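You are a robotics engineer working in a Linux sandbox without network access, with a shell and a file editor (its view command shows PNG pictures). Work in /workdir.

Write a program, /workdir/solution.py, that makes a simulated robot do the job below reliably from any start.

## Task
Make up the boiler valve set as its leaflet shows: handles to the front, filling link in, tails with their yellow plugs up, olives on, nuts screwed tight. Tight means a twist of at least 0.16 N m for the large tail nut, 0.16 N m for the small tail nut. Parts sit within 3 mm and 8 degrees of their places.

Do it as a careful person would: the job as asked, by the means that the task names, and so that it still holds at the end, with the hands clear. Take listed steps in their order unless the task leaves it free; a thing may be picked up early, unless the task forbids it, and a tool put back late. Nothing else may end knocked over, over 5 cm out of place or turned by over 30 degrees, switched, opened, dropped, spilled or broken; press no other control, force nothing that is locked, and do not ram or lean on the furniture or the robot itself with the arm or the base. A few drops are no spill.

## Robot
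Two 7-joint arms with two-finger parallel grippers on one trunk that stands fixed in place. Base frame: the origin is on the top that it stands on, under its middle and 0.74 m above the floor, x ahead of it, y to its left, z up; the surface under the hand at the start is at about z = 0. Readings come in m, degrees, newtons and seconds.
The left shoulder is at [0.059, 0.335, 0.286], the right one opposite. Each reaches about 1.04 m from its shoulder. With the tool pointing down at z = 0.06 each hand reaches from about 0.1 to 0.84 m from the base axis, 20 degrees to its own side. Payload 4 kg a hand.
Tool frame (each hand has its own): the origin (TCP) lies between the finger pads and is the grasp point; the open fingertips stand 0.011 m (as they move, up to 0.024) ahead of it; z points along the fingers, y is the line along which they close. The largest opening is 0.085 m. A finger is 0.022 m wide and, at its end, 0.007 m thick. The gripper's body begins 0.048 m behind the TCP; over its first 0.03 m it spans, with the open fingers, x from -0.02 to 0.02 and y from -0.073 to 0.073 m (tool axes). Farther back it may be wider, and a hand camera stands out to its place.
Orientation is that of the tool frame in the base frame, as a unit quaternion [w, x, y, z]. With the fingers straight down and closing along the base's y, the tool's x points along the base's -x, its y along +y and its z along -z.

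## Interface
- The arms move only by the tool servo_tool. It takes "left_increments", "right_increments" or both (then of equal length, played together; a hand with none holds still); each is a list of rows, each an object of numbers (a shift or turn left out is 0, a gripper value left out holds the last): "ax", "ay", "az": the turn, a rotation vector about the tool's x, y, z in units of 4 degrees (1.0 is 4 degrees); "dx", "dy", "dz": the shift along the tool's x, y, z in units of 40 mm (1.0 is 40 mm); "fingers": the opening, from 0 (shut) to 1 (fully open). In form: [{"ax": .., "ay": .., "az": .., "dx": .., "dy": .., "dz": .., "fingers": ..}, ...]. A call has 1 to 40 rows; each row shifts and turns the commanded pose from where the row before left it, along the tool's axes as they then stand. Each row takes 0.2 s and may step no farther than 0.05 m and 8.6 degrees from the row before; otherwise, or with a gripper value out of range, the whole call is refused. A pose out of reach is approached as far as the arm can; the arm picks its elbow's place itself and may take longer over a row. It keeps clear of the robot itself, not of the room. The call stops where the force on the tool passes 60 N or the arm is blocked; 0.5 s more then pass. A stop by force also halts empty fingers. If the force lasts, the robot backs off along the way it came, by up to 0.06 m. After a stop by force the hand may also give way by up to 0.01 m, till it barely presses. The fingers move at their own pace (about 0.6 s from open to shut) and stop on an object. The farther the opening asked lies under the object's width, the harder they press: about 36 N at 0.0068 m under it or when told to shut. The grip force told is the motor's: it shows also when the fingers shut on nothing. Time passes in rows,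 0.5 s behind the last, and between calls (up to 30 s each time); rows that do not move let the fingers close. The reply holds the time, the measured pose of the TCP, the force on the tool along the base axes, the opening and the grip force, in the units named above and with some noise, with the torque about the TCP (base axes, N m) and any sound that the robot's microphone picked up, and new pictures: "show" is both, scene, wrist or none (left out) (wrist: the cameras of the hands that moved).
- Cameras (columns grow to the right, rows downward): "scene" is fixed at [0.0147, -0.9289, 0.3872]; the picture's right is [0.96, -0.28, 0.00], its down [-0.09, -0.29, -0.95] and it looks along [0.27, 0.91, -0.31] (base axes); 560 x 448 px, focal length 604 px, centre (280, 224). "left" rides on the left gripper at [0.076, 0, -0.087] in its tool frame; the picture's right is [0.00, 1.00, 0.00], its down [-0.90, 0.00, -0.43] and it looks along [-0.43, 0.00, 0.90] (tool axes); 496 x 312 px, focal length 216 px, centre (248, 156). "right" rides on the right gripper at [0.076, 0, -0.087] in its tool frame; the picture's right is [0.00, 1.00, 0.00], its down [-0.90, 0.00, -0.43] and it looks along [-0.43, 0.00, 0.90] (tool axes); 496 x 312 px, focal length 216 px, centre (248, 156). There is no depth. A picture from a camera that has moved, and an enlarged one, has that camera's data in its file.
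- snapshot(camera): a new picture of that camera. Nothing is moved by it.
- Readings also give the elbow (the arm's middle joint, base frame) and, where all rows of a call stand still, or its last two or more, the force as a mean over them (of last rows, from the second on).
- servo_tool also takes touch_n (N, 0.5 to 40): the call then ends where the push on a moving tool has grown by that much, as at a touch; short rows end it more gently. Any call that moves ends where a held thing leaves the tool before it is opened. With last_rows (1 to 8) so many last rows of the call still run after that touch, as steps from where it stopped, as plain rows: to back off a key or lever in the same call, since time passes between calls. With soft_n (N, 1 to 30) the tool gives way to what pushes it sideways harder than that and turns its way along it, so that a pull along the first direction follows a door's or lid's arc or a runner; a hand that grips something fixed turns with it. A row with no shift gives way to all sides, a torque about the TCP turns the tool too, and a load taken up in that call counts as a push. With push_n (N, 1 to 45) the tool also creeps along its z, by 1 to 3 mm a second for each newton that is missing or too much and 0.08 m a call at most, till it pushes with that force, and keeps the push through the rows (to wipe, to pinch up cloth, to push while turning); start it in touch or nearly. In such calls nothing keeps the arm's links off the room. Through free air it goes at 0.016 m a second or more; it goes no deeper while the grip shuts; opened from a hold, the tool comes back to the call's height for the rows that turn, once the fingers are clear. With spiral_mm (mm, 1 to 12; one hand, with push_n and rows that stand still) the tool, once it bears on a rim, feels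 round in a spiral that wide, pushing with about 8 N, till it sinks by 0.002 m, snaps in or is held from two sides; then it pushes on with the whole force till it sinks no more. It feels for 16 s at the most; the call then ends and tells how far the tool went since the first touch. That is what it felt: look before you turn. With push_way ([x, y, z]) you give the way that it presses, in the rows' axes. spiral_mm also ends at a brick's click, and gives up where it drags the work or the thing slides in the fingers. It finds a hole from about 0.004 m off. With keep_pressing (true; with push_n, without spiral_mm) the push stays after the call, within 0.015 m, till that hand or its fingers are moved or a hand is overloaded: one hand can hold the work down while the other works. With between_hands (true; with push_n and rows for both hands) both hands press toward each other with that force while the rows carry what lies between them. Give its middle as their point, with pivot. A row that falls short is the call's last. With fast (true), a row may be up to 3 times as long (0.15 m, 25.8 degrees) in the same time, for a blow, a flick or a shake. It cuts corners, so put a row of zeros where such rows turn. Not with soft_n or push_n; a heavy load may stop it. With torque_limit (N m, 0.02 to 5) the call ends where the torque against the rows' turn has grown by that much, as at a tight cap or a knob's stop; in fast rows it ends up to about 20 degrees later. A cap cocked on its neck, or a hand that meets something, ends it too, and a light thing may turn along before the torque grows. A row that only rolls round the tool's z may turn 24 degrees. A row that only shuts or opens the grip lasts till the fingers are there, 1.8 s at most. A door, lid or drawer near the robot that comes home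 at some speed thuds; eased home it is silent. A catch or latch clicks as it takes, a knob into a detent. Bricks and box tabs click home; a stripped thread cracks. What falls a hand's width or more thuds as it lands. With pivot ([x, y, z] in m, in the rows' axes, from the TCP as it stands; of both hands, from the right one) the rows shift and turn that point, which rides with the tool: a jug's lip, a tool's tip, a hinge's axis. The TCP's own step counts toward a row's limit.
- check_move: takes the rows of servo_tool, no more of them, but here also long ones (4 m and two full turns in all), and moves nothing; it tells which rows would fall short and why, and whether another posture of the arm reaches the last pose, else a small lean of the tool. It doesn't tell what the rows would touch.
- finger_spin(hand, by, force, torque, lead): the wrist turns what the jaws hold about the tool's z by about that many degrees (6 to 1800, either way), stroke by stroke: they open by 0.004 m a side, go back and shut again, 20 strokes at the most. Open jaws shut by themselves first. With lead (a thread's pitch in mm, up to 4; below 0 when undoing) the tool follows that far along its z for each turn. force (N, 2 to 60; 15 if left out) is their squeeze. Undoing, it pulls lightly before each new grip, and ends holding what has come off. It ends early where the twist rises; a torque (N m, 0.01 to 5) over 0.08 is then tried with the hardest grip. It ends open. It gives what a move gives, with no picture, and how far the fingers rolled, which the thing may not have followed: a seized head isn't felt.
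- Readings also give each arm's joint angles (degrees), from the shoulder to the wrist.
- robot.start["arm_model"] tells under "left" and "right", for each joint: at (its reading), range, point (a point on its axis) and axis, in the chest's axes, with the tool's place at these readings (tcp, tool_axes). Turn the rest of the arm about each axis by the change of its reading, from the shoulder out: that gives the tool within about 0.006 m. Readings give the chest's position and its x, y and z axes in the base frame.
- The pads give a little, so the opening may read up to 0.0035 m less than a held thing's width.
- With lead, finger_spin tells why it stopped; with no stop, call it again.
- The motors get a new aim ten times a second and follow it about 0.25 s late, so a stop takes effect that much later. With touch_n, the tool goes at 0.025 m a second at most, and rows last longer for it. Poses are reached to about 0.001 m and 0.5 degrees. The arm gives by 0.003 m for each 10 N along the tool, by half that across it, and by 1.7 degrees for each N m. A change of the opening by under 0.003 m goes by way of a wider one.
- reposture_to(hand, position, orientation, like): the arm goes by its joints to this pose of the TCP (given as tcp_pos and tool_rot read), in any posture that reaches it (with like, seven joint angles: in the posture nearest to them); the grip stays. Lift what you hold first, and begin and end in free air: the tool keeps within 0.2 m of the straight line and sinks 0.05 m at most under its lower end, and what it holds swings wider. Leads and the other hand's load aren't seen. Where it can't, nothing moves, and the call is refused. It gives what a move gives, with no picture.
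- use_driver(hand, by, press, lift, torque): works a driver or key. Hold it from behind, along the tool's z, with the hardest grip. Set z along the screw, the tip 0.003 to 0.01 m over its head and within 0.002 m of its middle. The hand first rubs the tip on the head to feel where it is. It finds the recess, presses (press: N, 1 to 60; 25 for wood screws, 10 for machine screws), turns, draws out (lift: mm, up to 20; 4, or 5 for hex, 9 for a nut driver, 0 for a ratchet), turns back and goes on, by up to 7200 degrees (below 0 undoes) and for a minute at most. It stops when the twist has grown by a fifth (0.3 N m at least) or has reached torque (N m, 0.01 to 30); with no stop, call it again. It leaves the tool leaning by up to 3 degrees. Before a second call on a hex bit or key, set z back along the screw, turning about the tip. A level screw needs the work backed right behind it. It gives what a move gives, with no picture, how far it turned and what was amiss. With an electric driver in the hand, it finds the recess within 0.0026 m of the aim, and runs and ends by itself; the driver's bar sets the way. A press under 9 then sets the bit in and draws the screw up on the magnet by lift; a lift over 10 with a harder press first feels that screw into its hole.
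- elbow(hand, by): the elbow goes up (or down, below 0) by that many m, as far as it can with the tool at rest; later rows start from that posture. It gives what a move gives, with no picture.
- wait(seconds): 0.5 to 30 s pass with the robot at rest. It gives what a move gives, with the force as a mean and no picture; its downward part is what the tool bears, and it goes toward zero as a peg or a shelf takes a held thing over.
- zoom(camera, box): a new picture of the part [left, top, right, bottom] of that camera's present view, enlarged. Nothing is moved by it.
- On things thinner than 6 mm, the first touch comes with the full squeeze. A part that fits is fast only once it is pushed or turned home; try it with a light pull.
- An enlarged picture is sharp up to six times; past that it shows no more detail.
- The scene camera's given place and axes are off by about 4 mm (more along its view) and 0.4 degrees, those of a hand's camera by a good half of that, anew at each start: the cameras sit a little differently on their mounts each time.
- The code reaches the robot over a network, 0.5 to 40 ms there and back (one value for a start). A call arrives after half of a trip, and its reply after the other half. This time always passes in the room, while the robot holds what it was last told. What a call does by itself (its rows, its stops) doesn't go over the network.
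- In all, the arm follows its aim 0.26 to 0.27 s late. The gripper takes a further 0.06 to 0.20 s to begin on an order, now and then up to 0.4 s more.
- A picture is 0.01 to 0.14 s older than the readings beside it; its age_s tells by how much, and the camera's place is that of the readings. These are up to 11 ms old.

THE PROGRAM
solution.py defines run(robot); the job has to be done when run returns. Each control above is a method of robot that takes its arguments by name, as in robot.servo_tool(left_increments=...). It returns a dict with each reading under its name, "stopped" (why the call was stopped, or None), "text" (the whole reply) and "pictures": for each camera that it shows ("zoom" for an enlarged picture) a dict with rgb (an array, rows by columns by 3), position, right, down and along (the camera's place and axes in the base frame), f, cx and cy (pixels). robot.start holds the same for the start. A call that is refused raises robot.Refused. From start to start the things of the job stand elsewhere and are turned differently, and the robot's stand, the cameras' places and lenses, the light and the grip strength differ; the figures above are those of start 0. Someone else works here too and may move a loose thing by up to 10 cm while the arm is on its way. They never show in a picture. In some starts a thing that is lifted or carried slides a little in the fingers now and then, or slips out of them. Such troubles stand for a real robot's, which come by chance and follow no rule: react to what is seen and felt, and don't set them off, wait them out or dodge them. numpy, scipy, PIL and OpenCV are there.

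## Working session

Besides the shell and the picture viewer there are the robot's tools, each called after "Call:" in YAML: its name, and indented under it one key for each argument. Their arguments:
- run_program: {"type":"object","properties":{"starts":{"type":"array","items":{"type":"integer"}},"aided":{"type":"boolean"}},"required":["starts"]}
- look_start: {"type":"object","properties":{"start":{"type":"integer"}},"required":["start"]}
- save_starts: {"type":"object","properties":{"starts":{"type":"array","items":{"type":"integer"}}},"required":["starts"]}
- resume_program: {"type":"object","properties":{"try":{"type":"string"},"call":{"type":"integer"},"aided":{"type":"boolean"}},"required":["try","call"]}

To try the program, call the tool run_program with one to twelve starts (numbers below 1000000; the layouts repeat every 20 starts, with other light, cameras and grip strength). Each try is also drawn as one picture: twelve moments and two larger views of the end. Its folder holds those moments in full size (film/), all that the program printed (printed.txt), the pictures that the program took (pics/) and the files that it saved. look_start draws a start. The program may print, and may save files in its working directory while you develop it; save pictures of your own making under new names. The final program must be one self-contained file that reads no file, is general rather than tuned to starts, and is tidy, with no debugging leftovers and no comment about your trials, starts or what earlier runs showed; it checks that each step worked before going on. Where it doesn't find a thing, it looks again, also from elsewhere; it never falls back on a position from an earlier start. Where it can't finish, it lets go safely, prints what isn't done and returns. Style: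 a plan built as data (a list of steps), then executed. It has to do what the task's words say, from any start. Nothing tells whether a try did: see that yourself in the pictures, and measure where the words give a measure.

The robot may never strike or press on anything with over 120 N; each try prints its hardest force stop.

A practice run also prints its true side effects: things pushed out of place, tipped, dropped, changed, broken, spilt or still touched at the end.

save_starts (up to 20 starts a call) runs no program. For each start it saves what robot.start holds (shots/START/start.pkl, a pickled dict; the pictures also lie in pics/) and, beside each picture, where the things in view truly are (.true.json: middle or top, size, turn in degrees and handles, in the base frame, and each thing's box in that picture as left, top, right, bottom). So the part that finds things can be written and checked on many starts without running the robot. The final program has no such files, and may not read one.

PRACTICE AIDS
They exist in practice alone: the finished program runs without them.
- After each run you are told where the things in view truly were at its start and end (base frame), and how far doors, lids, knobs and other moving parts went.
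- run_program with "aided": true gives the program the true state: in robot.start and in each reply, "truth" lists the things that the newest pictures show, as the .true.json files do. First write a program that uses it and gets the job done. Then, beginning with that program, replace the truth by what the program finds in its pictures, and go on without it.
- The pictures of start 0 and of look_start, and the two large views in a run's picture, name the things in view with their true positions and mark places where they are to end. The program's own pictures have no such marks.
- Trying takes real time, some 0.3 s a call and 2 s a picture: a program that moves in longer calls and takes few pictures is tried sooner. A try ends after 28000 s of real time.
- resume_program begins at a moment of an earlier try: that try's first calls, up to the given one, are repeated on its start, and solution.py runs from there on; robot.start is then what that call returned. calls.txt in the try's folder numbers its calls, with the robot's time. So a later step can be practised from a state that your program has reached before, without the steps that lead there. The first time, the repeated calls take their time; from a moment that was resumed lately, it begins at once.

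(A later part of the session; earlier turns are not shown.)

Call:
run_program:
  starts: [76,77,78,79,80,81,82,83,84,85,86,87]
  aided: true

```text
start 76: the program ran to its end; ended at 1971 s after 1502 calls; force stops 0; side effects: vs hot olive is still touched; picture: runs/034_start76/film.png
truly, at the start (base frame, m): large red-handled valve middle [0.349, 0.324, 0.049], turned -98.0 degrees; large plugged copper tail middle [0.359, -0.491, 0.051], turned -96.0 degrees; large tail olive middle [0.205, -0.474, 0.028], turned -96.0 degrees; small red-handled valve middle [0.333, 0.21, 0.049], turned -98.0 degrees; small plugged copper tail middle [0.38, -0.306, 0.051], turned -96.0 degrees; small tail olive middle [0.226, -0.289, 0.029], turned -96.0 degrees; small blue-handled valve middle [0.435, 0.196, 0.049], turned -98.0 degrees; small plugged copper tail middle [0.373, -0.368, 0.051], turned -96.0 degrees; small tail olive middle [0.219, -0.351, 0.029], turned -96.0 degrees; large blue-handled valve middle [0.45, 0.31, 0.049], turned -98.0 degrees; large plugged copper tail middle [0.366, -0.429, 0.051], turned -96.0 degrees; large tail olive middle [0.212, -0.412, 0.028], turned -96.0 degrees; filling link middle [0.261, 0.276, 0.029], turned -98.0 degrees; large tail nut middle [0.285, -0.5, 0.026], turned -43.0 degrees; small tail nut middle [0.3, -0.297, 0.026], turned -96.0 degrees; small tail nut middle [0.293, -0.359, 0.026], turned -96.0 degrees
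truly, at the end (base frame, m): large red-handled valve middle [0.33, 0.03, 0.06], turned -90.0 degrees; large plugged copper tail middle [0.335, 0.03, 0.135], turned -97.0 degrees; large tail olive middle [0.335, 0.03, 0.107], turned -94.0 degrees; small red-handled valve middle [0.33, -0.037, 0.06], turned -90.0 degrees; small plugged copper tail middle [0.335, -0.037, 0.135], turned -94.0 degrees; small tail olive middle [0.335, -0.103, 0.107], turned -91.0 degrees; small blue-handled valve middle [0.343, -0.103, 0.06], turned -90.0 degrees; small plugged copper tail middle [0.335, -0.102, 0.135], turned -96.0 degrees; small tail olive middle [0.335, -0.037, 0.107], turned -96.0 degrees; large blue-handled valve middle [0.343, -0.169, 0.06], turned -90.0 degrees; large plugged copper tail middle [0.336, -0.169, 0.135], turned -96.0 degrees; large tail olive middle [0.211, -0.411, 0.028], turned -97.0 degrees; filling link middle [0.369, -0.135, 0.092], turned -90.0 degrees; large tail nut middle [0.283, -0.499, 0.026], turned -43.0 degrees; small tail nut middle [0.3, -0.297, 0.026], turned -97.0 degrees; small tail nut middle [0.293, -0.358, 0.026], turned -97.0 degrees
EXC 1502 Enough()
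sbvoL@448+69/t44/r1 sbvoL@569+169/t53/r3 sbvoL@744+72/t53/r1 sbvoX@822+70/t72/r1 sbvpL@896+152/t95/r3 sbvpL@1052+111/t95/r2 calls 1502 real 2164 cpu 118

start 77: the program ran to its end; ended at 2214 s after 1504 calls; force stops 0; side effects: none; picture: runs/034_start77/film.png
truly, at the start (base frame, m): large red-handled valve middle [0.285, 0.379, 0.049], turned -83.0 degrees; large plugged copper tail middle [0.332, -0.437, 0.051], turned -98.0 degrees; small red-handled valve middle [0.299, 0.265, 0.049], turned -83.0 degrees; small plugged copper tail middle [0.358, -0.253, 0.051], turned -98.0 degrees; small blue-handled valve middle [0.402, 0.278, 0.049], turned -83.0 degrees; small plugged copper tail middle [0.349, -0.315, 0.051], turned -98.0 degrees; large blue-handled valve middle [0.387, 0.392, 0.049], turned -83.0 degrees; large plugged copper tail middle [0.341, -0.376, 0.051], turned -98.0 degrees; large tail olive middle [0.187, -0.355, 0.028], turned -98.0 degrees; filling link middle [0.213, 0.309, 0.029], turned -83.0 degrees; large tail nut middle [0.253, -0.426, 0.026], turned -98.0 degrees; small tail nut middle [0.279, -0.242, 0.026], turned -98.0 degrees; small tail nut middle [0.27, -0.304, 0.026], turned -98.0 degrees; large tail nut middle [0.262, -0.365, 0.026], turned -98.0 degrees; valve jig middle [0.285, -0.02, 0.028], turned -90.0 degrees; valve set leaflet middle [0.574, -0.028, 0.133], turned -89.0 degrees
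truly, at the end (base frame, m): large red-handled valve middle [0.28, 0.078, 0.06], turned -90.0 degrees; large plugged copper tail middle [0.285, -0.119, 0.135], turned -102.0 degrees; small red-handled valve middle [0.28, 0.013, 0.06], turned -90.0 degrees; small plugged copper tail middle [0.285, 0.013, 0.135], turned -98.0 degrees; small blue-handled valve middle [0.293, -0.054, 0.06], turned -90.0 degrees; small plugged copper tail middle [0.285, -0.054, 0.135], turned -98.0 degrees; large blue-handled valve middle [0.293, -0.119, 0.06], turned -91.0 degrees; large plugged copper tail middle [0.515, -0.33, 0.046], turned -87.0 degrees; large tail olive middle [0.187, -0.355, 0.028], turned -98.0 degrees; filling link middle [0.318, -0.086, 0.092], turned 90.0 degrees; large tail nut middle [0.253, -0.426, 0.026], turned -98.0 degrees; small tail nut middle [0.279, -0.242, 0.026], turned -98.0 degrees; small tail nut middle [0.27, -0.304, 0.026], turned -98.0 degrees; large tail nut middle [0.262, -0.365, 0.026], turned -98.0 degrees; blue t-shirt middle [0.47, -0.695, 0.03], its own corners (two of the hem, then the upper outer ends) [[0.555, -0.836, 0.006], [0.545, -0.67, 0.014], [0.503, -0.796, 0.061], [0.543, -0.778, 0.011]], the middle of its top edge [0.577, -0.537, 0.022], 18% lying open; tail board middle [0.266, -0.334, 0.016], turned -98.0 degrees
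EXC 1504 Enough()
flpL@204+23/t-/r0 floL@233+132/t85/r2 floL@371+115/t85/r2 ltpX@643+23/t-/r0 ltoX@672+832/t80/r15? calls 1504 real 2653 cpu 303

start 78: the program ran to its end; ended at 2069 s after 1505 calls; force stops 0; side effects: none; picture: runs/034_start78/film.png
truly, at the start (base frame, m): large red-handled valve middle [0.345, 0.429, 0.049], turned -87.0 degrees; large plugged copper tail middle [0.425, -0.339, 0.051], turned -83.0 degrees; large tail olive middle [0.271, -0.358, 0.028], turned -83.0 degrees; small red-handled valve middle [0.352, 0.314, 0.049], turned -87.0 degrees; small plugged copper tail middle [0.403, -0.155, 0.051], turned -83.0 degrees; small tail olive middle [0.249, -0.173, 0.029], turned -83.0 degrees; small blue-handled valve middle [0.455, 0.32, 0.049], turned -87.0 degrees; small plugged copper tail middle [0.411, -0.216, 0.051], turned -83.0 degrees; small tail olive middle [0.257, -0.235, 0.029], turned -83.0 degrees; large blue-handled valve middle [0.447, 0.435, 0.049], turned -87.0 degrees; large plugged copper tail middle [0.418, -0.278, 0.051], turned -83.0 degrees; large tail olive middle [0.264, -0.296, 0.028], turned -83.0 degrees; filling link middle [0.269, 0.364, 0.029], turned -87.0 degrees; large tail nut middle [0.346, -0.349, 0.026], turned -83.0 degrees; small tail nut middle [0.324, -0.164, 0.026], turned -83.0 degrees; small tail nut middle [0.331, -0.226, 0.026], turned -83.0 degrees
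truly, at the end (base frame, m): large red-handled valve middle [0.33, 0.18, 0.06], turned -90.0 degrees; large plugged copper tail middle [0.335, 0.18, 0.135], turned -83.0 degrees; small red-handled valve middle [0.33, 0.114, 0.06], turned -90.0 degrees; small plugged copper tail middle [0.335, 0.046, 0.135], turned -84.0 degrees; small blue-handled valve middle [0.344, 0.046, 0.06], turned -90.0 degrees; small plugged copper tail middle [0.335, 0.114, 0.135], turned -83.0 degrees; large blue-handled valve middle [0.342, -0.019, 0.06], turned -88.0 degrees; large plugged copper tail middle [0.335, -0.019, 0.135], turned -81.0 degrees; filling link middle [0.368, 0.014, 0.092], turned -91.0 degrees; large tail nut middle [0.335, -0.019, 0.111], turned 33.0 degrees; small tail nut middle [0.479, -0.322, 0.009], turned 66.0 degrees; small tail nut middle [0.335, 0.114, 0.111], turned -30.0 degrees; large tail nut middle [0.335, 0.18, 0.111], turned -30.0 degrees; tail board middle [0.335, -0.255, 0.016], turned -83.0 degrees; valve board middle [0.364, 0.37, 0.009], turned -87.0 degrees; valve set leaflet middle [0.62, 0.08, 0.133], turned -90.0 degrees
EXC 1505 Enough()
snpX@630+35/t0/r0 snoX@671+269/t90/r2 snpX@944+40/t0/r0 snoX@990+139/t180/r2 snoX@1135+230/t90/r1 snpX@1369+88/t90/r1 snpL@1461+40/t0/r0 snpL@1505+0/t-/r0? calls 1505 real 2624 cpu 245

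start 79: the program ran to its end; ended at 2173 s after 1503 calls; force stops 0; side effects: none; picture: runs/034_start79/film.png
truly, at the start (base frame, m): large red-handled valve middle [0.298, 0.355, 0.049], turned -96.0 degrees; large plugged copper tail middle [0.337, -0.439, 0.051], turned -93.0 degrees; large tail olive middle [0.182, -0.431, 0.028], turned -93.0 degrees; small red-handled valve middle [0.286, 0.24, 0.049], turned -96.0 degrees; small plugged copper tail middle [0.346, -0.253, 0.051], turned -93.0 degrees; small blue-handled valve middle [0.389, 0.23, 0.049], turned -96.0 degrees; small plugged copper tail middle [0.343, -0.315, 0.051], turned -93.0 degrees; large blue-handled valve middle [0.4, 0.345, 0.049], turned -96.0 degrees; large plugged copper tail middle [0.34, -0.377, 0.051], turned -93.0 degrees; large tail olive middle [0.185, -0.369, 0.028], turned -93.0 degrees; filling link middle [0.212, 0.303, 0.029], turned -96.0 degrees; large tail nut middle [0.257, -0.435, 0.026], turned -93.0 degrees; small tail nut middle [0.266, -0.249, 0.026], turned -93.0 degrees; small tail nut middle [0.263, -0.311, 0.026], turned -93.0 degrees; large tail nut middle [0.26, -0.373, 0.026], turned -93.0 degrees; valve set leaflet middle [0.533, -0.089, 0.133], turned -85.0 degrees
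truly, at the end (base frame, m): large red-handled valve middle [0.28, 0.08, 0.06], turned -89.0 degrees; large tail olive middle [0.182, -0.431, 0.028], turned -93.0 degrees; small red-handled valve middle [0.28, 0.013, 0.06], turned -90.0 degrees; small blue-handled valve middle [0.294, -0.053, 0.06], turned -89.0 degrees; large blue-handled valve middle [0.293, -0.118, 0.06], turned -90.0 degrees; large plugged copper tail middle [0.618, -0.274, 0.014], turned -149.0 degrees; large tail olive middle [0.185, -0.369, 0.028], turned -93.0 degrees; filling link middle [0.319, -0.086, 0.092], turned -90.0 degrees; large tail nut middle [0.257, -0.435, 0.026], turned -93.0 degrees; small tail nut middle [0.266, -0.249, 0.026], turned -93.0 degrees; small tail nut middle [0.263, -0.311, 0.026], turned -93.0 degrees; large tail nut middle [0.26, -0.373, 0.026], turned -93.0 degrees; valve set leaflet middle [0.533, -0.089, 0.133], turned -85.0 degrees; valve jig middle [0.285, -0.02, 0.028], turned -90.0 degrees; tail board middle [0.261, -0.342, 0.016], turned -93.0 degrees; valve board middle [0.307, 0.294, 0.009], turned -96.0 degrees
EXC 1503 Enough()
ltpL@346+24/t-/r0 ltoL@376+1127/t107/r2? calls 1503 real 2664 cpu 309

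start 80: the program ran to its end; ended at 2111 s after 1509 calls; force stops 0; side effects: vs flow olive is still touched; vs back valve was dropped, not set down; picture: runs/034_start80/film.png
truly, at the start (base frame, m): large red-handled valve middle [0.294, 0.331, 0.049], turned -92.0 degrees; large plugged copper tail middle [0.378, -0.426, 0.051], turned -86.0 degrees; large tail olive middle [0.224, -0.438, 0.028], turned -86.0 degrees; small red-handled valve middle [0.29, 0.216, 0.049], turned -92.0 degrees; small plugged copper tail middle [0.364, -0.24, 0.051], turned -86.0 degrees; small blue-handled valve middle [0.394, 0.212, 0.049], turned -92.0 degrees; small plugged copper tail middle [0.369, -0.302, 0.051], turned -86.0 degrees; large blue-handled valve middle [0.397, 0.327, 0.049], turned -92.0 degrees; large plugged copper tail middle [0.373, -0.364, 0.051], turned -86.0 degrees; filling link middle [0.212, 0.273, 0.029], turned -92.0 degrees; large tail nut middle [0.298, -0.432, 0.026], turned -86.0 degrees; small tail nut middle [0.284, -0.246, 0.026], turned -86.0 degrees; small tail nut middle [0.298, -0.298, 0.026], turned 77.0 degrees; large tail nut middle [0.294, -0.37, 0.026], turned -86.0 degrees; valve jig middle [0.285, -0.02, 0.028], turned -90.0 degrees; valve set leaflet middle [0.575, -0.061, 0.133], turned -90.0 degrees
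truly, at the end (base frame, m): large red-handled valve middle [0.28, 0.079, 0.06], turned -90.0 degrees; large plugged copper tail middle [0.285, 0.078, 0.135], turned -86.0 degrees; large tail olive middle [0.224, -0.438, 0.028], turned -86.0 degrees; small red-handled valve middle [0.28, 0.013, 0.06], turned -90.0 degrees; small plugged copper tail middle [0.284, 0.013, 0.135], turned -90.0 degrees; small blue-handled valve middle [0.293, -0.053, 0.06], turned -89.0 degrees; small plugged copper tail middle [0.285, -0.054, 0.135], turned -86.0 degrees; small tail olive middle [0.214, -0.314, 0.029], turned -86.0 degrees; large plugged copper tail middle [0.285, -0.12, 0.135], turned -86.0 degrees; large tail olive middle [0.219, -0.376, 0.028], turned -86.0 degrees; filling link middle [0.318, -0.086, 0.092], turned -91.0 degrees; large tail nut middle [0.298, -0.432, 0.026], turned -86.0 degrees; small tail nut middle [0.284, -0.246, 0.026], turned -86.0 degrees; small tail nut middle [0.298, -0.298, 0.026], turned 77.0 degrees; large tail nut middle [0.294, -0.37, 0.026], turned -86.0 degrees; tail board middle [0.291, -0.339, 0.016], turned -86.0 degrees
EXC 1509 Enough()
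lbvoL@159+77/t43/r1 lbvpL@240+48/t0/r0 lbvpX@292+111/t73/r2 lbvpL@407+110/t90/r2 lbvpL@521+158/t90/r3 lbvoX@685+255/t73/r5 lbvpL@944+68/t97/r1 lbvoL@1018+64/t72/r1 calls 1509 real 2367 cpu 147

start 81: the program ran to its end; ended at 2212 s after 1502 calls; force stops 0; side effects: none; picture: runs/034_start81/film.png
truly, at the start (base frame, m): large red-handled valve middle [0.334, 0.289, 0.049], turned -86.0 degrees; large plugged copper tail middle [0.362, -0.466, 0.051], turned -93.0 degrees; large tail olive middle [0.207, -0.457, 0.028], turned -93.0 degrees; small red-handled valve middle [0.343, 0.175, 0.049], turned -86.0 degrees; small plugged copper tail middle [0.372, -0.28, 0.051], turned -93.0 degrees; small blue-handled valve middle [0.446, 0.182, 0.049], turned -86.0 degrees; small plugged copper tail middle [0.369, -0.342, 0.051], turned -93.0 degrees; large blue-handled valve middle [0.436, 0.297, 0.049], turned -86.0 degrees; large plugged copper tail middle [0.365, -0.404, 0.051], turned -93.0 degrees; large tail olive middle [0.211, -0.395, 0.028], turned -93.0 degrees; filling link middle [0.259, 0.224, 0.029], turned -86.0 degrees; large tail nut middle [0.272, -0.475, 0.026], turned -35.0 degrees; small tail nut middle [0.277, -0.267, 0.026], turned -17.0 degrees; small tail nut middle [0.289, -0.338, 0.026], turned -93.0 degrees; large tail nut middle [0.286, -0.399, 0.026], turned -93.0 degrees; valve jig middle [0.335, -0.07, 0.028], turned -90.0 degrees
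truly, at the end (base frame, m): large red-handled valve middle [0.33, 0.029, 0.06], turned -90.0 degrees; large plugged copper tail middle [0.362, -0.466, 0.051], turned -93.0 degrees; large tail olive middle [0.207, -0.457, 0.028], turned -93.0 degrees; small plugged copper tail middle [0.372, -0.28, 0.051], turned -93.0 degrees; small tail olive middle [0.218, -0.271, 0.029], turned -93.0 degrees; small blue-handled valve middle [0.344, -0.104, 0.06], turned -90.0 degrees; small plugged copper tail middle [0.369, -0.342, 0.051], turned -93.0 degrees; small tail olive middle [0.214, -0.333, 0.029], turned -93.0 degrees; large blue-handled valve middle [0.343, -0.169, 0.06], turned -90.0 degrees; large plugged copper tail middle [0.365, -0.404, 0.051], turned -93.0 degrees; large tail olive middle [0.211, -0.395, 0.028], turned -93.0 degrees; filling link middle [0.238, 0.1, 0.01], turned 148.0 degrees; large tail nut middle [0.272, -0.475, 0.026], turned -35.0 degrees; small tail nut middle [0.277, -0.267, 0.026], turned -17.0 degrees; small tail nut middle [0.289, -0.338, 0.026], turned -93.0 degrees; large tail nut middle [0.286, -0.399, 0.026], turned -93.0 degrees
EXC 1502 Enough()
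floX@197+1305/t87/r16? calls 1502 real 2582 cpu 358

start 82: the program ran to its end; ended at 2104 s after 1504 calls; force stops 0; side effects: none; picture: runs/034_start82/film.png
truly, at the start (base frame, m): large red-handled valve middle [0.3, 0.369, 0.049], turned -91.0 degrees; large plugged copper tail middle [0.396, -0.373, 0.051], turned -86.0 degrees; large tail olive middle [0.241, -0.384, 0.028], turned -86.0 degrees; small red-handled valve middle [0.298, 0.254, 0.049], turned -91.0 degrees; small plugged copper tail middle [0.382, -0.187, 0.051], turned -86.0 degrees; small tail olive middle [0.227, -0.198, 0.029], turned -86.0 degrees; small blue-handled valve middle [0.401, 0.252, 0.049], turned -91.0 degrees; small plugged copper tail middle [0.386, -0.249, 0.051], turned -86.0 degrees; small tail olive middle [0.232, -0.26, 0.029], turned -86.0 degrees; large blue-handled valve middle [0.402, 0.367, 0.049], turned -91.0 degrees; large plugged copper tail middle [0.391, -0.311, 0.051], turned -86.0 degrees; large tail olive middle [0.236, -0.322, 0.028], turned -86.0 degrees; filling link middle [0.219, 0.31, 0.029], turned -91.0 degrees; large tail nut middle [0.328, -0.371, 0.026], turned -59.0 degrees; small tail nut middle [0.302, -0.193, 0.026], turned -86.0 degrees; small tail nut middle [0.302, -0.245, 0.026], turned -96.0 degrees
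truly, at the end (base frame, m): large red-handled valve middle [0.28, 0.129, 0.06], turned -90.0 degrees; large plugged copper tail middle [0.285, 0.129, 0.135], turned -84.0 degrees; small red-handled valve middle [0.28, 0.062, 0.06], turned -90.0 degrees; small plugged copper tail middle [0.285, 0.062, 0.135], turned -86.0 degrees; small blue-handled valve middle [0.293, -0.002, 0.06], turned -89.0 degrees; small plugged copper tail middle [0.285, -0.002, 0.135], turned -87.0 degrees; small tail olive middle [0.285, -0.002, 0.107], turned -89.0 degrees; large blue-handled valve middle [0.293, -0.068, 0.06], turned -90.0 degrees; large plugged copper tail middle [0.285, -0.068, 0.135], turned -86.0 degrees; filling link middle [0.318, -0.035, 0.092], turned -91.0 degrees; large tail nut middle [0.285, -0.068, 0.111], turned 30.0 degrees; small tail nut middle [0.442, -0.29, 0.009], turned -143.0 degrees; small tail nut middle [0.285, 0.062, 0.111], turned -30.0 degrees; large tail nut middle [0.285, 0.129, 0.111], turned -30.0 degrees; tail board middle [0.309, -0.286, 0.016], turned -86.0 degrees; valve jig middle [0.285, 0.03, 0.028], turned -90.0 degrees
EXC 1504 Enough()
snpL@630+21/t-/r0 snpL@655+20/t-/r0 snoL@681+202/t90/r2 snoX@889+615/t180/r7? calls 1504 real 2644 cpu 240

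start 83: the program ran to its end; ended at 2177 s after 1509 calls; force stops 0; side effects: none; picture: runs/034_start83/film.png
truly, at the start (base frame, m): large red-handled valve middle [0.334, 0.337, 0.049], turned -89.0 degrees; large plugged copper tail middle [0.454, -0.474, 0.051], turned -91.0 degrees; large tail olive middle [0.299, -0.472, 0.028], turned -91.0 degrees; small red-handled valve middle [0.336, 0.222, 0.049], turned -89.0 degrees; small plugged copper tail middle [0.457, -0.289, 0.051], turned -91.0 degrees; small tail olive middle [0.302, -0.287, 0.029], turned -91.0 degrees; small blue-handled valve middle [0.439, 0.223, 0.049], turned -89.0 degrees; small plugged copper tail middle [0.456, -0.351, 0.051], turned -91.0 degrees; small tail olive middle [0.301, -0.349, 0.029], turned -91.0 degrees; large blue-handled valve middle [0.436, 0.338, 0.049], turned -89.0 degrees; large plugged copper tail middle [0.455, -0.413, 0.051], turned -91.0 degrees; large tail olive middle [0.3, -0.41, 0.028], turned -91.0 degrees; filling link middle [0.255, 0.275, 0.029], turned -89.0 degrees; large tail nut middle [0.383, -0.474, 0.026], turned -95.0 degrees; small tail nut middle [0.377, -0.287, 0.026], turned -91.0 degrees; small tail nut middle [0.376, -0.349, 0.026], turned -91.0 degrees
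truly, at the end (base frame, m): large red-handled valve middle [0.33, 0.029, 0.06], turned -90.0 degrees; large plugged copper tail middle [0.335, 0.029, 0.135], turned -91.0 degrees; large tail olive middle [0.299, -0.472, 0.028], turned -91.0 degrees; small red-handled valve middle [0.33, -0.037, 0.06], turned -90.0 degrees; small plugged copper tail middle [0.335, -0.037, 0.135], turned -91.0 degrees; small tail olive middle [0.302, -0.287, 0.029], turned -91.0 degrees; small blue-handled valve middle [0.344, -0.103, 0.06], turned -90.0 degrees; small plugged copper tail middle [0.509, -0.347, 0.008], turned -179.0 degrees; small tail olive middle [0.301, -0.349, 0.029], turned -91.0 degrees; large blue-handled valve middle [0.343, -0.169, 0.06], turned -90.0 degrees; large plugged copper tail middle [0.335, -0.169, 0.135], turned -91.0 degrees; large tail olive middle [0.3, -0.411, 0.028], turned -91.0 degrees; filling link middle [0.369, -0.136, 0.092], turned -90.0 degrees; large tail nut middle [0.383, -0.474, 0.026], turned -95.0 degrees; small tail nut middle [0.377, -0.287, 0.026], turned -91.0 degrees; small tail nut middle [0.376, -0.349, 0.026], turned -91.0 degrees
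EXC 1509 Enough()
stpL@345+23/t-/r0 stoL@374+1135/t90/r7? calls 1509 real 2597 cpu 338

start 84: the program ran to its end; ended at 1461 s after 1252 calls; force stops 0; side effects: none; picture: runs/034_start84/film.png
truly, at the start (base frame, m): large red-handled valve middle [0.334, 0.384, 0.049], turned -86.0 degrees; large plugged copper tail middle [0.364, -0.374, 0.051], turned -91.0 degrees; large tail olive middle [0.209, -0.37, 0.028], turned -91.0 degrees; small red-handled valve middle [0.342, 0.269, 0.049], turned -86.0 degrees; small plugged copper tail middle [0.368, -0.188, 0.051], turned -91.0 degrees; small blue-handled valve middle [0.445, 0.276, 0.049], turned -86.0 degrees; small plugged copper tail middle [0.367, -0.25, 0.051], turned -91.0 degrees; large blue-handled valve middle [0.437, 0.39, 0.049], turned -86.0 degrees; large plugged copper tail middle [0.366, -0.312, 0.051], turned -91.0 degrees; large tail olive middle [0.211, -0.308, 0.028], turned -91.0 degrees; filling link middle [0.259, 0.318, 0.029], turned -86.0 degrees; large tail nut middle [0.302, -0.389, 0.026], turned 63.0 degrees; small tail nut middle [0.295, -0.194, 0.026], turned 76.0 degrees; small tail nut middle [0.287, -0.248, 0.026], turned -91.0 degrees; large tail nut middle [0.286, -0.31, 0.026], turned -91.0 degrees; valve set leaflet middle [0.591, -0.051, 0.133], turned -100.0 degrees
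truly, at the end (base frame, m): large red-handled valve middle [0.33, 0.13, 0.06], turned -90.0 degrees; small red-handled valve middle [0.33, 0.063, 0.06], turned -90.0 degrees; small tail olive middle [0.238, -0.182, 0.021], turned -102.0 degrees; small plugged copper tail middle [0.366, -0.25, 0.051], turned -91.0 degrees; large blue-handled valve middle [0.343, -0.068, 0.06], turned -90.0 degrees; large plugged copper tail middle [0.335, -0.068, 0.135], turned -92.0 degrees; large tail olive middle [0.335, -0.068, 0.107], turned -92.0 degrees; filling link middle [0.259, 0.318, 0.029], turned -86.0 degrees; large tail nut middle [0.335, -0.068, 0.111], turned 150.0 degrees; small tail nut middle [0.295, -0.194, 0.026], turned 76.0 degrees; blue t-shirt middle [0.52, -0.645, 0.03], its own corners (two of the hem, then the upper outer ends) [[0.605, -0.786, 0.006], [0.595, -0.62, 0.014], [0.553, -0.746, 0.061], [0.593, -0.728, 0.011]], the middle of its top edge [0.627, -0.487, 0.022], 18% lying open; valve board middle [0.353, 0.325, 0.009], turned -86.0 degrees; wash crate middle [0.505, -0.78, 0.025], turned -90.0 degrees; tail board middle [0.285, -0.279, 0.016], turned -91.0 degrees
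sbvpX@160+720/t-/r0!FAIL DEAD:small blue valve at place 3 calls 1252 real 1637 cpu 115

start 85: the program ran to its end; ended at 1967 s after 1505 calls; force stops 0; side effects: vs cold tail is still touched; picture: runs/034_start85/film.png
truly, at the start (base frame, m): large red-handled valve middle [0.345, 0.382, 0.049], turned -96.0 degrees; large plugged copper tail middle [0.451, -0.431, 0.051], turned -87.0 degrees; large tail olive middle [0.296, -0.44, 0.028], turned -87.0 degrees; small red-handled valve middle [0.334, 0.267, 0.049], turned -96.0 degrees; small plugged copper tail middle [0.44, -0.246, 0.051], turned -87.0 degrees; small tail olive middle [0.285, -0.255, 0.029], turned -87.0 degrees; small blue-handled valve middle [0.437, 0.257, 0.049], turned -96.0 degrees; small plugged copper tail middle [0.443, -0.308, 0.051], turned -87.0 degrees; small tail olive middle [0.289, -0.316, 0.029], turned -87.0 degrees; large blue-handled valve middle [0.447, 0.371, 0.049], turned -96.0 degrees; large plugged copper tail middle [0.447, -0.369, 0.051], turned -87.0 degrees; large tail olive middle [0.292, -0.378, 0.028], turned -87.0 degrees; filling link middle [0.26, 0.33, 0.029], turned -96.0 degrees; large tail nut middle [0.356, -0.436, 0.026], turned -52.0 degrees; small tail nut middle [0.36, -0.25, 0.026], turned -87.0 degrees; small tail nut middle [0.364, -0.312, 0.026], turned -87.0 degrees
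truly, at the end (base frame, m): large red-handled valve middle [0.33, 0.079, 0.06], turned -90.0 degrees; large plugged copper tail middle [0.335, -0.119, 0.135], turned -87.0 degrees; large tail olive middle [0.296, -0.44, 0.028], turned -87.0 degrees; small red-handled valve middle [0.33, 0.013, 0.06], turned -90.0 degrees; small plugged copper tail middle [0.335, 0.013, 0.135], turned -87.0 degrees; small blue-handled valve middle [0.343, -0.054, 0.06], turned -90.0 degrees; small plugged copper tail middle [0.566, -0.386, 0.008], turned -168.0 degrees; large blue-handled valve middle [0.342, -0.12, 0.06], turned -90.0 degrees; large plugged copper tail middle [0.335, 0.079, 0.135], turned -87.0 degrees; large tail olive middle [0.292, -0.378, 0.028], turned -87.0 degrees; filling link middle [0.562, 0.328, 0.009], turned -109.0 degrees; large tail nut middle [0.356, -0.436, 0.026], turned -52.0 degrees; small tail nut middle [0.36, -0.25, 0.026], turned -87.0 degrees; small tail nut middle [0.364, -0.312, 0.026], turned -87.0 degrees; large tail nut middle [0.367, -0.374, 0.026], turned -87.0 degrees; tail board middle [0.365, -0.343, 0.016], turned -87.0 degrees
EXC 1505 Enough()
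floL@222+932/t85/r1!FAIL DEAD:filling link at place 3 stpX@1293+212/t90/r4? calls 1505 real 2413 cpu 292

start 86: the program ran to its end; ended at 2062 s after 1507 calls; force stops 0; side effects: none; picture: runs/034_start86/film.png
truly, at the start (base frame, m): large red-handled valve middle [0.378, 0.284, 0.049], turned -89.0 degrees; large plugged copper tail middle [0.434, -0.527, 0.051], turned -90.0 degrees; large tail olive middle [0.279, -0.526, 0.028], turned -90.0 degrees; small red-handled valve middle [0.38, 0.169, 0.049], turned -89.0 degrees; small plugged copper tail middle [0.435, -0.341, 0.051], turned -90.0 degrees; small tail olive middle [0.28, -0.34, 0.029], turned -90.0 degrees; small blue-handled valve middle [0.483, 0.171, 0.049], turned -89.0 degrees; small plugged copper tail middle [0.435, -0.403, 0.051], turned -90.0 degrees; small tail olive middle [0.28, -0.402, 0.029], turned -90.0 degrees; large blue-handled valve middle [0.48, 0.286, 0.049], turned -89.0 degrees; large plugged copper tail middle [0.434, -0.465, 0.051], turned -90.0 degrees; large tail olive middle [0.279, -0.464, 0.028], turned -90.0 degrees; filling link middle [0.299, 0.222, 0.029], turned -89.0 degrees; large tail nut middle [0.354, -0.526, 0.026], turned -90.0 degrees; small tail nut middle [0.337, -0.342, 0.026], turned 93.0 degrees; small tail nut middle [0.355, -0.402, 0.026], turned -90.0 degrees
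truly, at the end (base frame, m): large red-handled valve middle [0.33, -0.02, 0.06], turned -90.0 degrees; large plugged copper tail middle [0.335, -0.02, 0.135], turned -90.0 degrees; small red-handled valve middle [0.33, -0.088, 0.06], turned -91.0 degrees; small plugged copper tail middle [0.335, -0.152, 0.135], turned -89.0 degrees; small blue-handled valve middle [0.344, -0.152, 0.06], turned -90.0 degrees; small plugged copper tail middle [0.335, -0.088, 0.135], turned -91.0 degrees; large blue-handled valve middle [0.343, -0.219, 0.06], turned -90.0 degrees; large plugged copper tail middle [0.335, -0.219, 0.135], turned -90.0 degrees; large tail olive middle [0.335, -0.219, 0.107], turned -91.0 degrees; filling link middle [0.368, -0.186, 0.092], turned -91.0 degrees; large tail nut middle [0.556, -0.587, 0.016], turned 114.0 degrees; small tail nut middle [0.335, -0.152, 0.111], turned -150.0 degrees; small tail nut middle [0.335, -0.088, 0.111], turned 30.0 degrees; large tail nut middle [0.335, -0.02, 0.111], turned 30.0 degrees; tail board middle [0.354, -0.434, 0.016], turned -90.0 degrees; black van tray middle [0.265, 0.705, 0.015], turned -90.0 degrees
EXC 1507 Enough()
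lnoX@679+828/t180/r8? calls 1507 real 2599 cpu 235

start 87: the program ran to its end; ended at 2045 s after 1503 calls; force stops 0; side effects: none; picture: runs/034_start87/film.png
truly, at the start (base frame, m): large red-handled valve middle [0.353, 0.388, 0.049], turned -94.0 degrees; large plugged copper tail middle [0.337, -0.39, 0.051], turned -104.0 degrees; large tail olive middle [0.186, -0.353, 0.028], turned -104.0 degrees; small red-handled valve middle [0.344, 0.273, 0.049], turned -94.0 degrees; small plugged copper tail middle [0.381, -0.209, 0.051], turned -104.0 degrees; small tail olive middle [0.231, -0.172, 0.029], turned -104.0 degrees; small blue-handled valve middle [0.447, 0.265, 0.049], turned -94.0 degrees; small plugged copper tail middle [0.366, -0.27, 0.051], turned -104.0 degrees; small tail olive middle [0.216, -0.233, 0.029], turned -104.0 degrees; large blue-handled valve middle [0.455, 0.38, 0.049], turned -94.0 degrees; large plugged copper tail middle [0.352, -0.33, 0.051], turned -104.0 degrees; large tail olive middle [0.201, -0.293, 0.028], turned -104.0 degrees; filling link middle [0.269, 0.334, 0.029], turned -94.0 degrees; large tail nut middle [0.259, -0.371, 0.026], turned -104.0 degrees; small tail nut middle [0.304, -0.19, 0.026], turned -104.0 degrees; small tail nut middle [0.278, -0.247, 0.026], turned 177.0 degrees
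truly, at the end (base frame, m): large red-handled valve middle [0.33, 0.13, 0.06], turned -90.0 degrees; large plugged copper tail middle [0.335, 0.129, 0.135], turned -106.0 degrees; small red-handled valve middle [0.33, 0.062, 0.06], turned -90.0 degrees; small plugged copper tail middle [0.336, 0.062, 0.135], turned -108.0 degrees; small blue-handled valve middle [0.343, -0.004, 0.06], turned -90.0 degrees; small plugged copper tail middle [0.335, -0.004, 0.135], turned -47.0 degrees; large blue-handled valve middle [0.34, -0.074, 0.067], turned -85.0 degrees; large plugged copper tail middle [0.318, -0.102, 0.134], turned -105.0 degrees; filling link middle [0.349, -0.036, 0.089], turned -97.0 degrees; large tail nut middle [0.261, -0.371, 0.026], turned -104.0 degrees; small tail nut middle [0.305, -0.19, 0.026], turned -104.0 degrees; small tail nut middle [0.28, -0.247, 0.026], turned 177.0 degrees; large tail nut middle [0.276, -0.31, 0.026], turned -104.0 degrees; valve jig middle [0.335, 0.03, 0.028], turned -90.0 degrees; tail board middle [0.282, -0.281, 0.016], turned -104.0 degrees; valve set leaflet middle [0.606, -0.029, 0.133], turned -88.0 degrees
EXC 1503 Enough()
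stoL@369+117/t90/r1 stoX@492+233/t104/r4 sooX@897+606/t90/r5? calls 1503 real 2509 cpu 177
```

```bash
cd /workdir && ls && wc -l parts/* && cat build.py
```

```text
__pycache__
ba.py
ba2.py
ba3.py
build.py
cal0.pkl
d2.sh
dbg.sh
dev.py
devrun.py
drop.py
dropplan.py
droptest.py
ds.py
ed.py
exp.py
hist.py
lg.sh
main.py
mont.py
odd.py
odd2.py
parts
pics
rec.py
runs
sh.py
shots
solution.py
start0
stress.py
stressplan.py
t1.py
t10.py
t11.py
t12.py
t13.py
t14.py
t15.py
t16.py
t17.py
t18.py
t19.py
t2.py
t20.py
t21.py
t22.py
t23.py
t24.py
t25.py
t26.py
t3.py
t4.py
t5.py
t6.py
t7.py
t8.py
t9.py
tmp
   76 parts/10_core.py
  191 parts/20_view.py
  189 parts/30_arm.py
   79 parts/40_jig.py
  200 parts/50_parts.py
  258 parts/55_strays.py
  688 parts/60_job.py
 1681 total
import glob
src=''.join(open(f).read() for f in sorted(glob.glob('/workdir/parts/*.py')))
open('/workdir/main.py','w').write(src)
```

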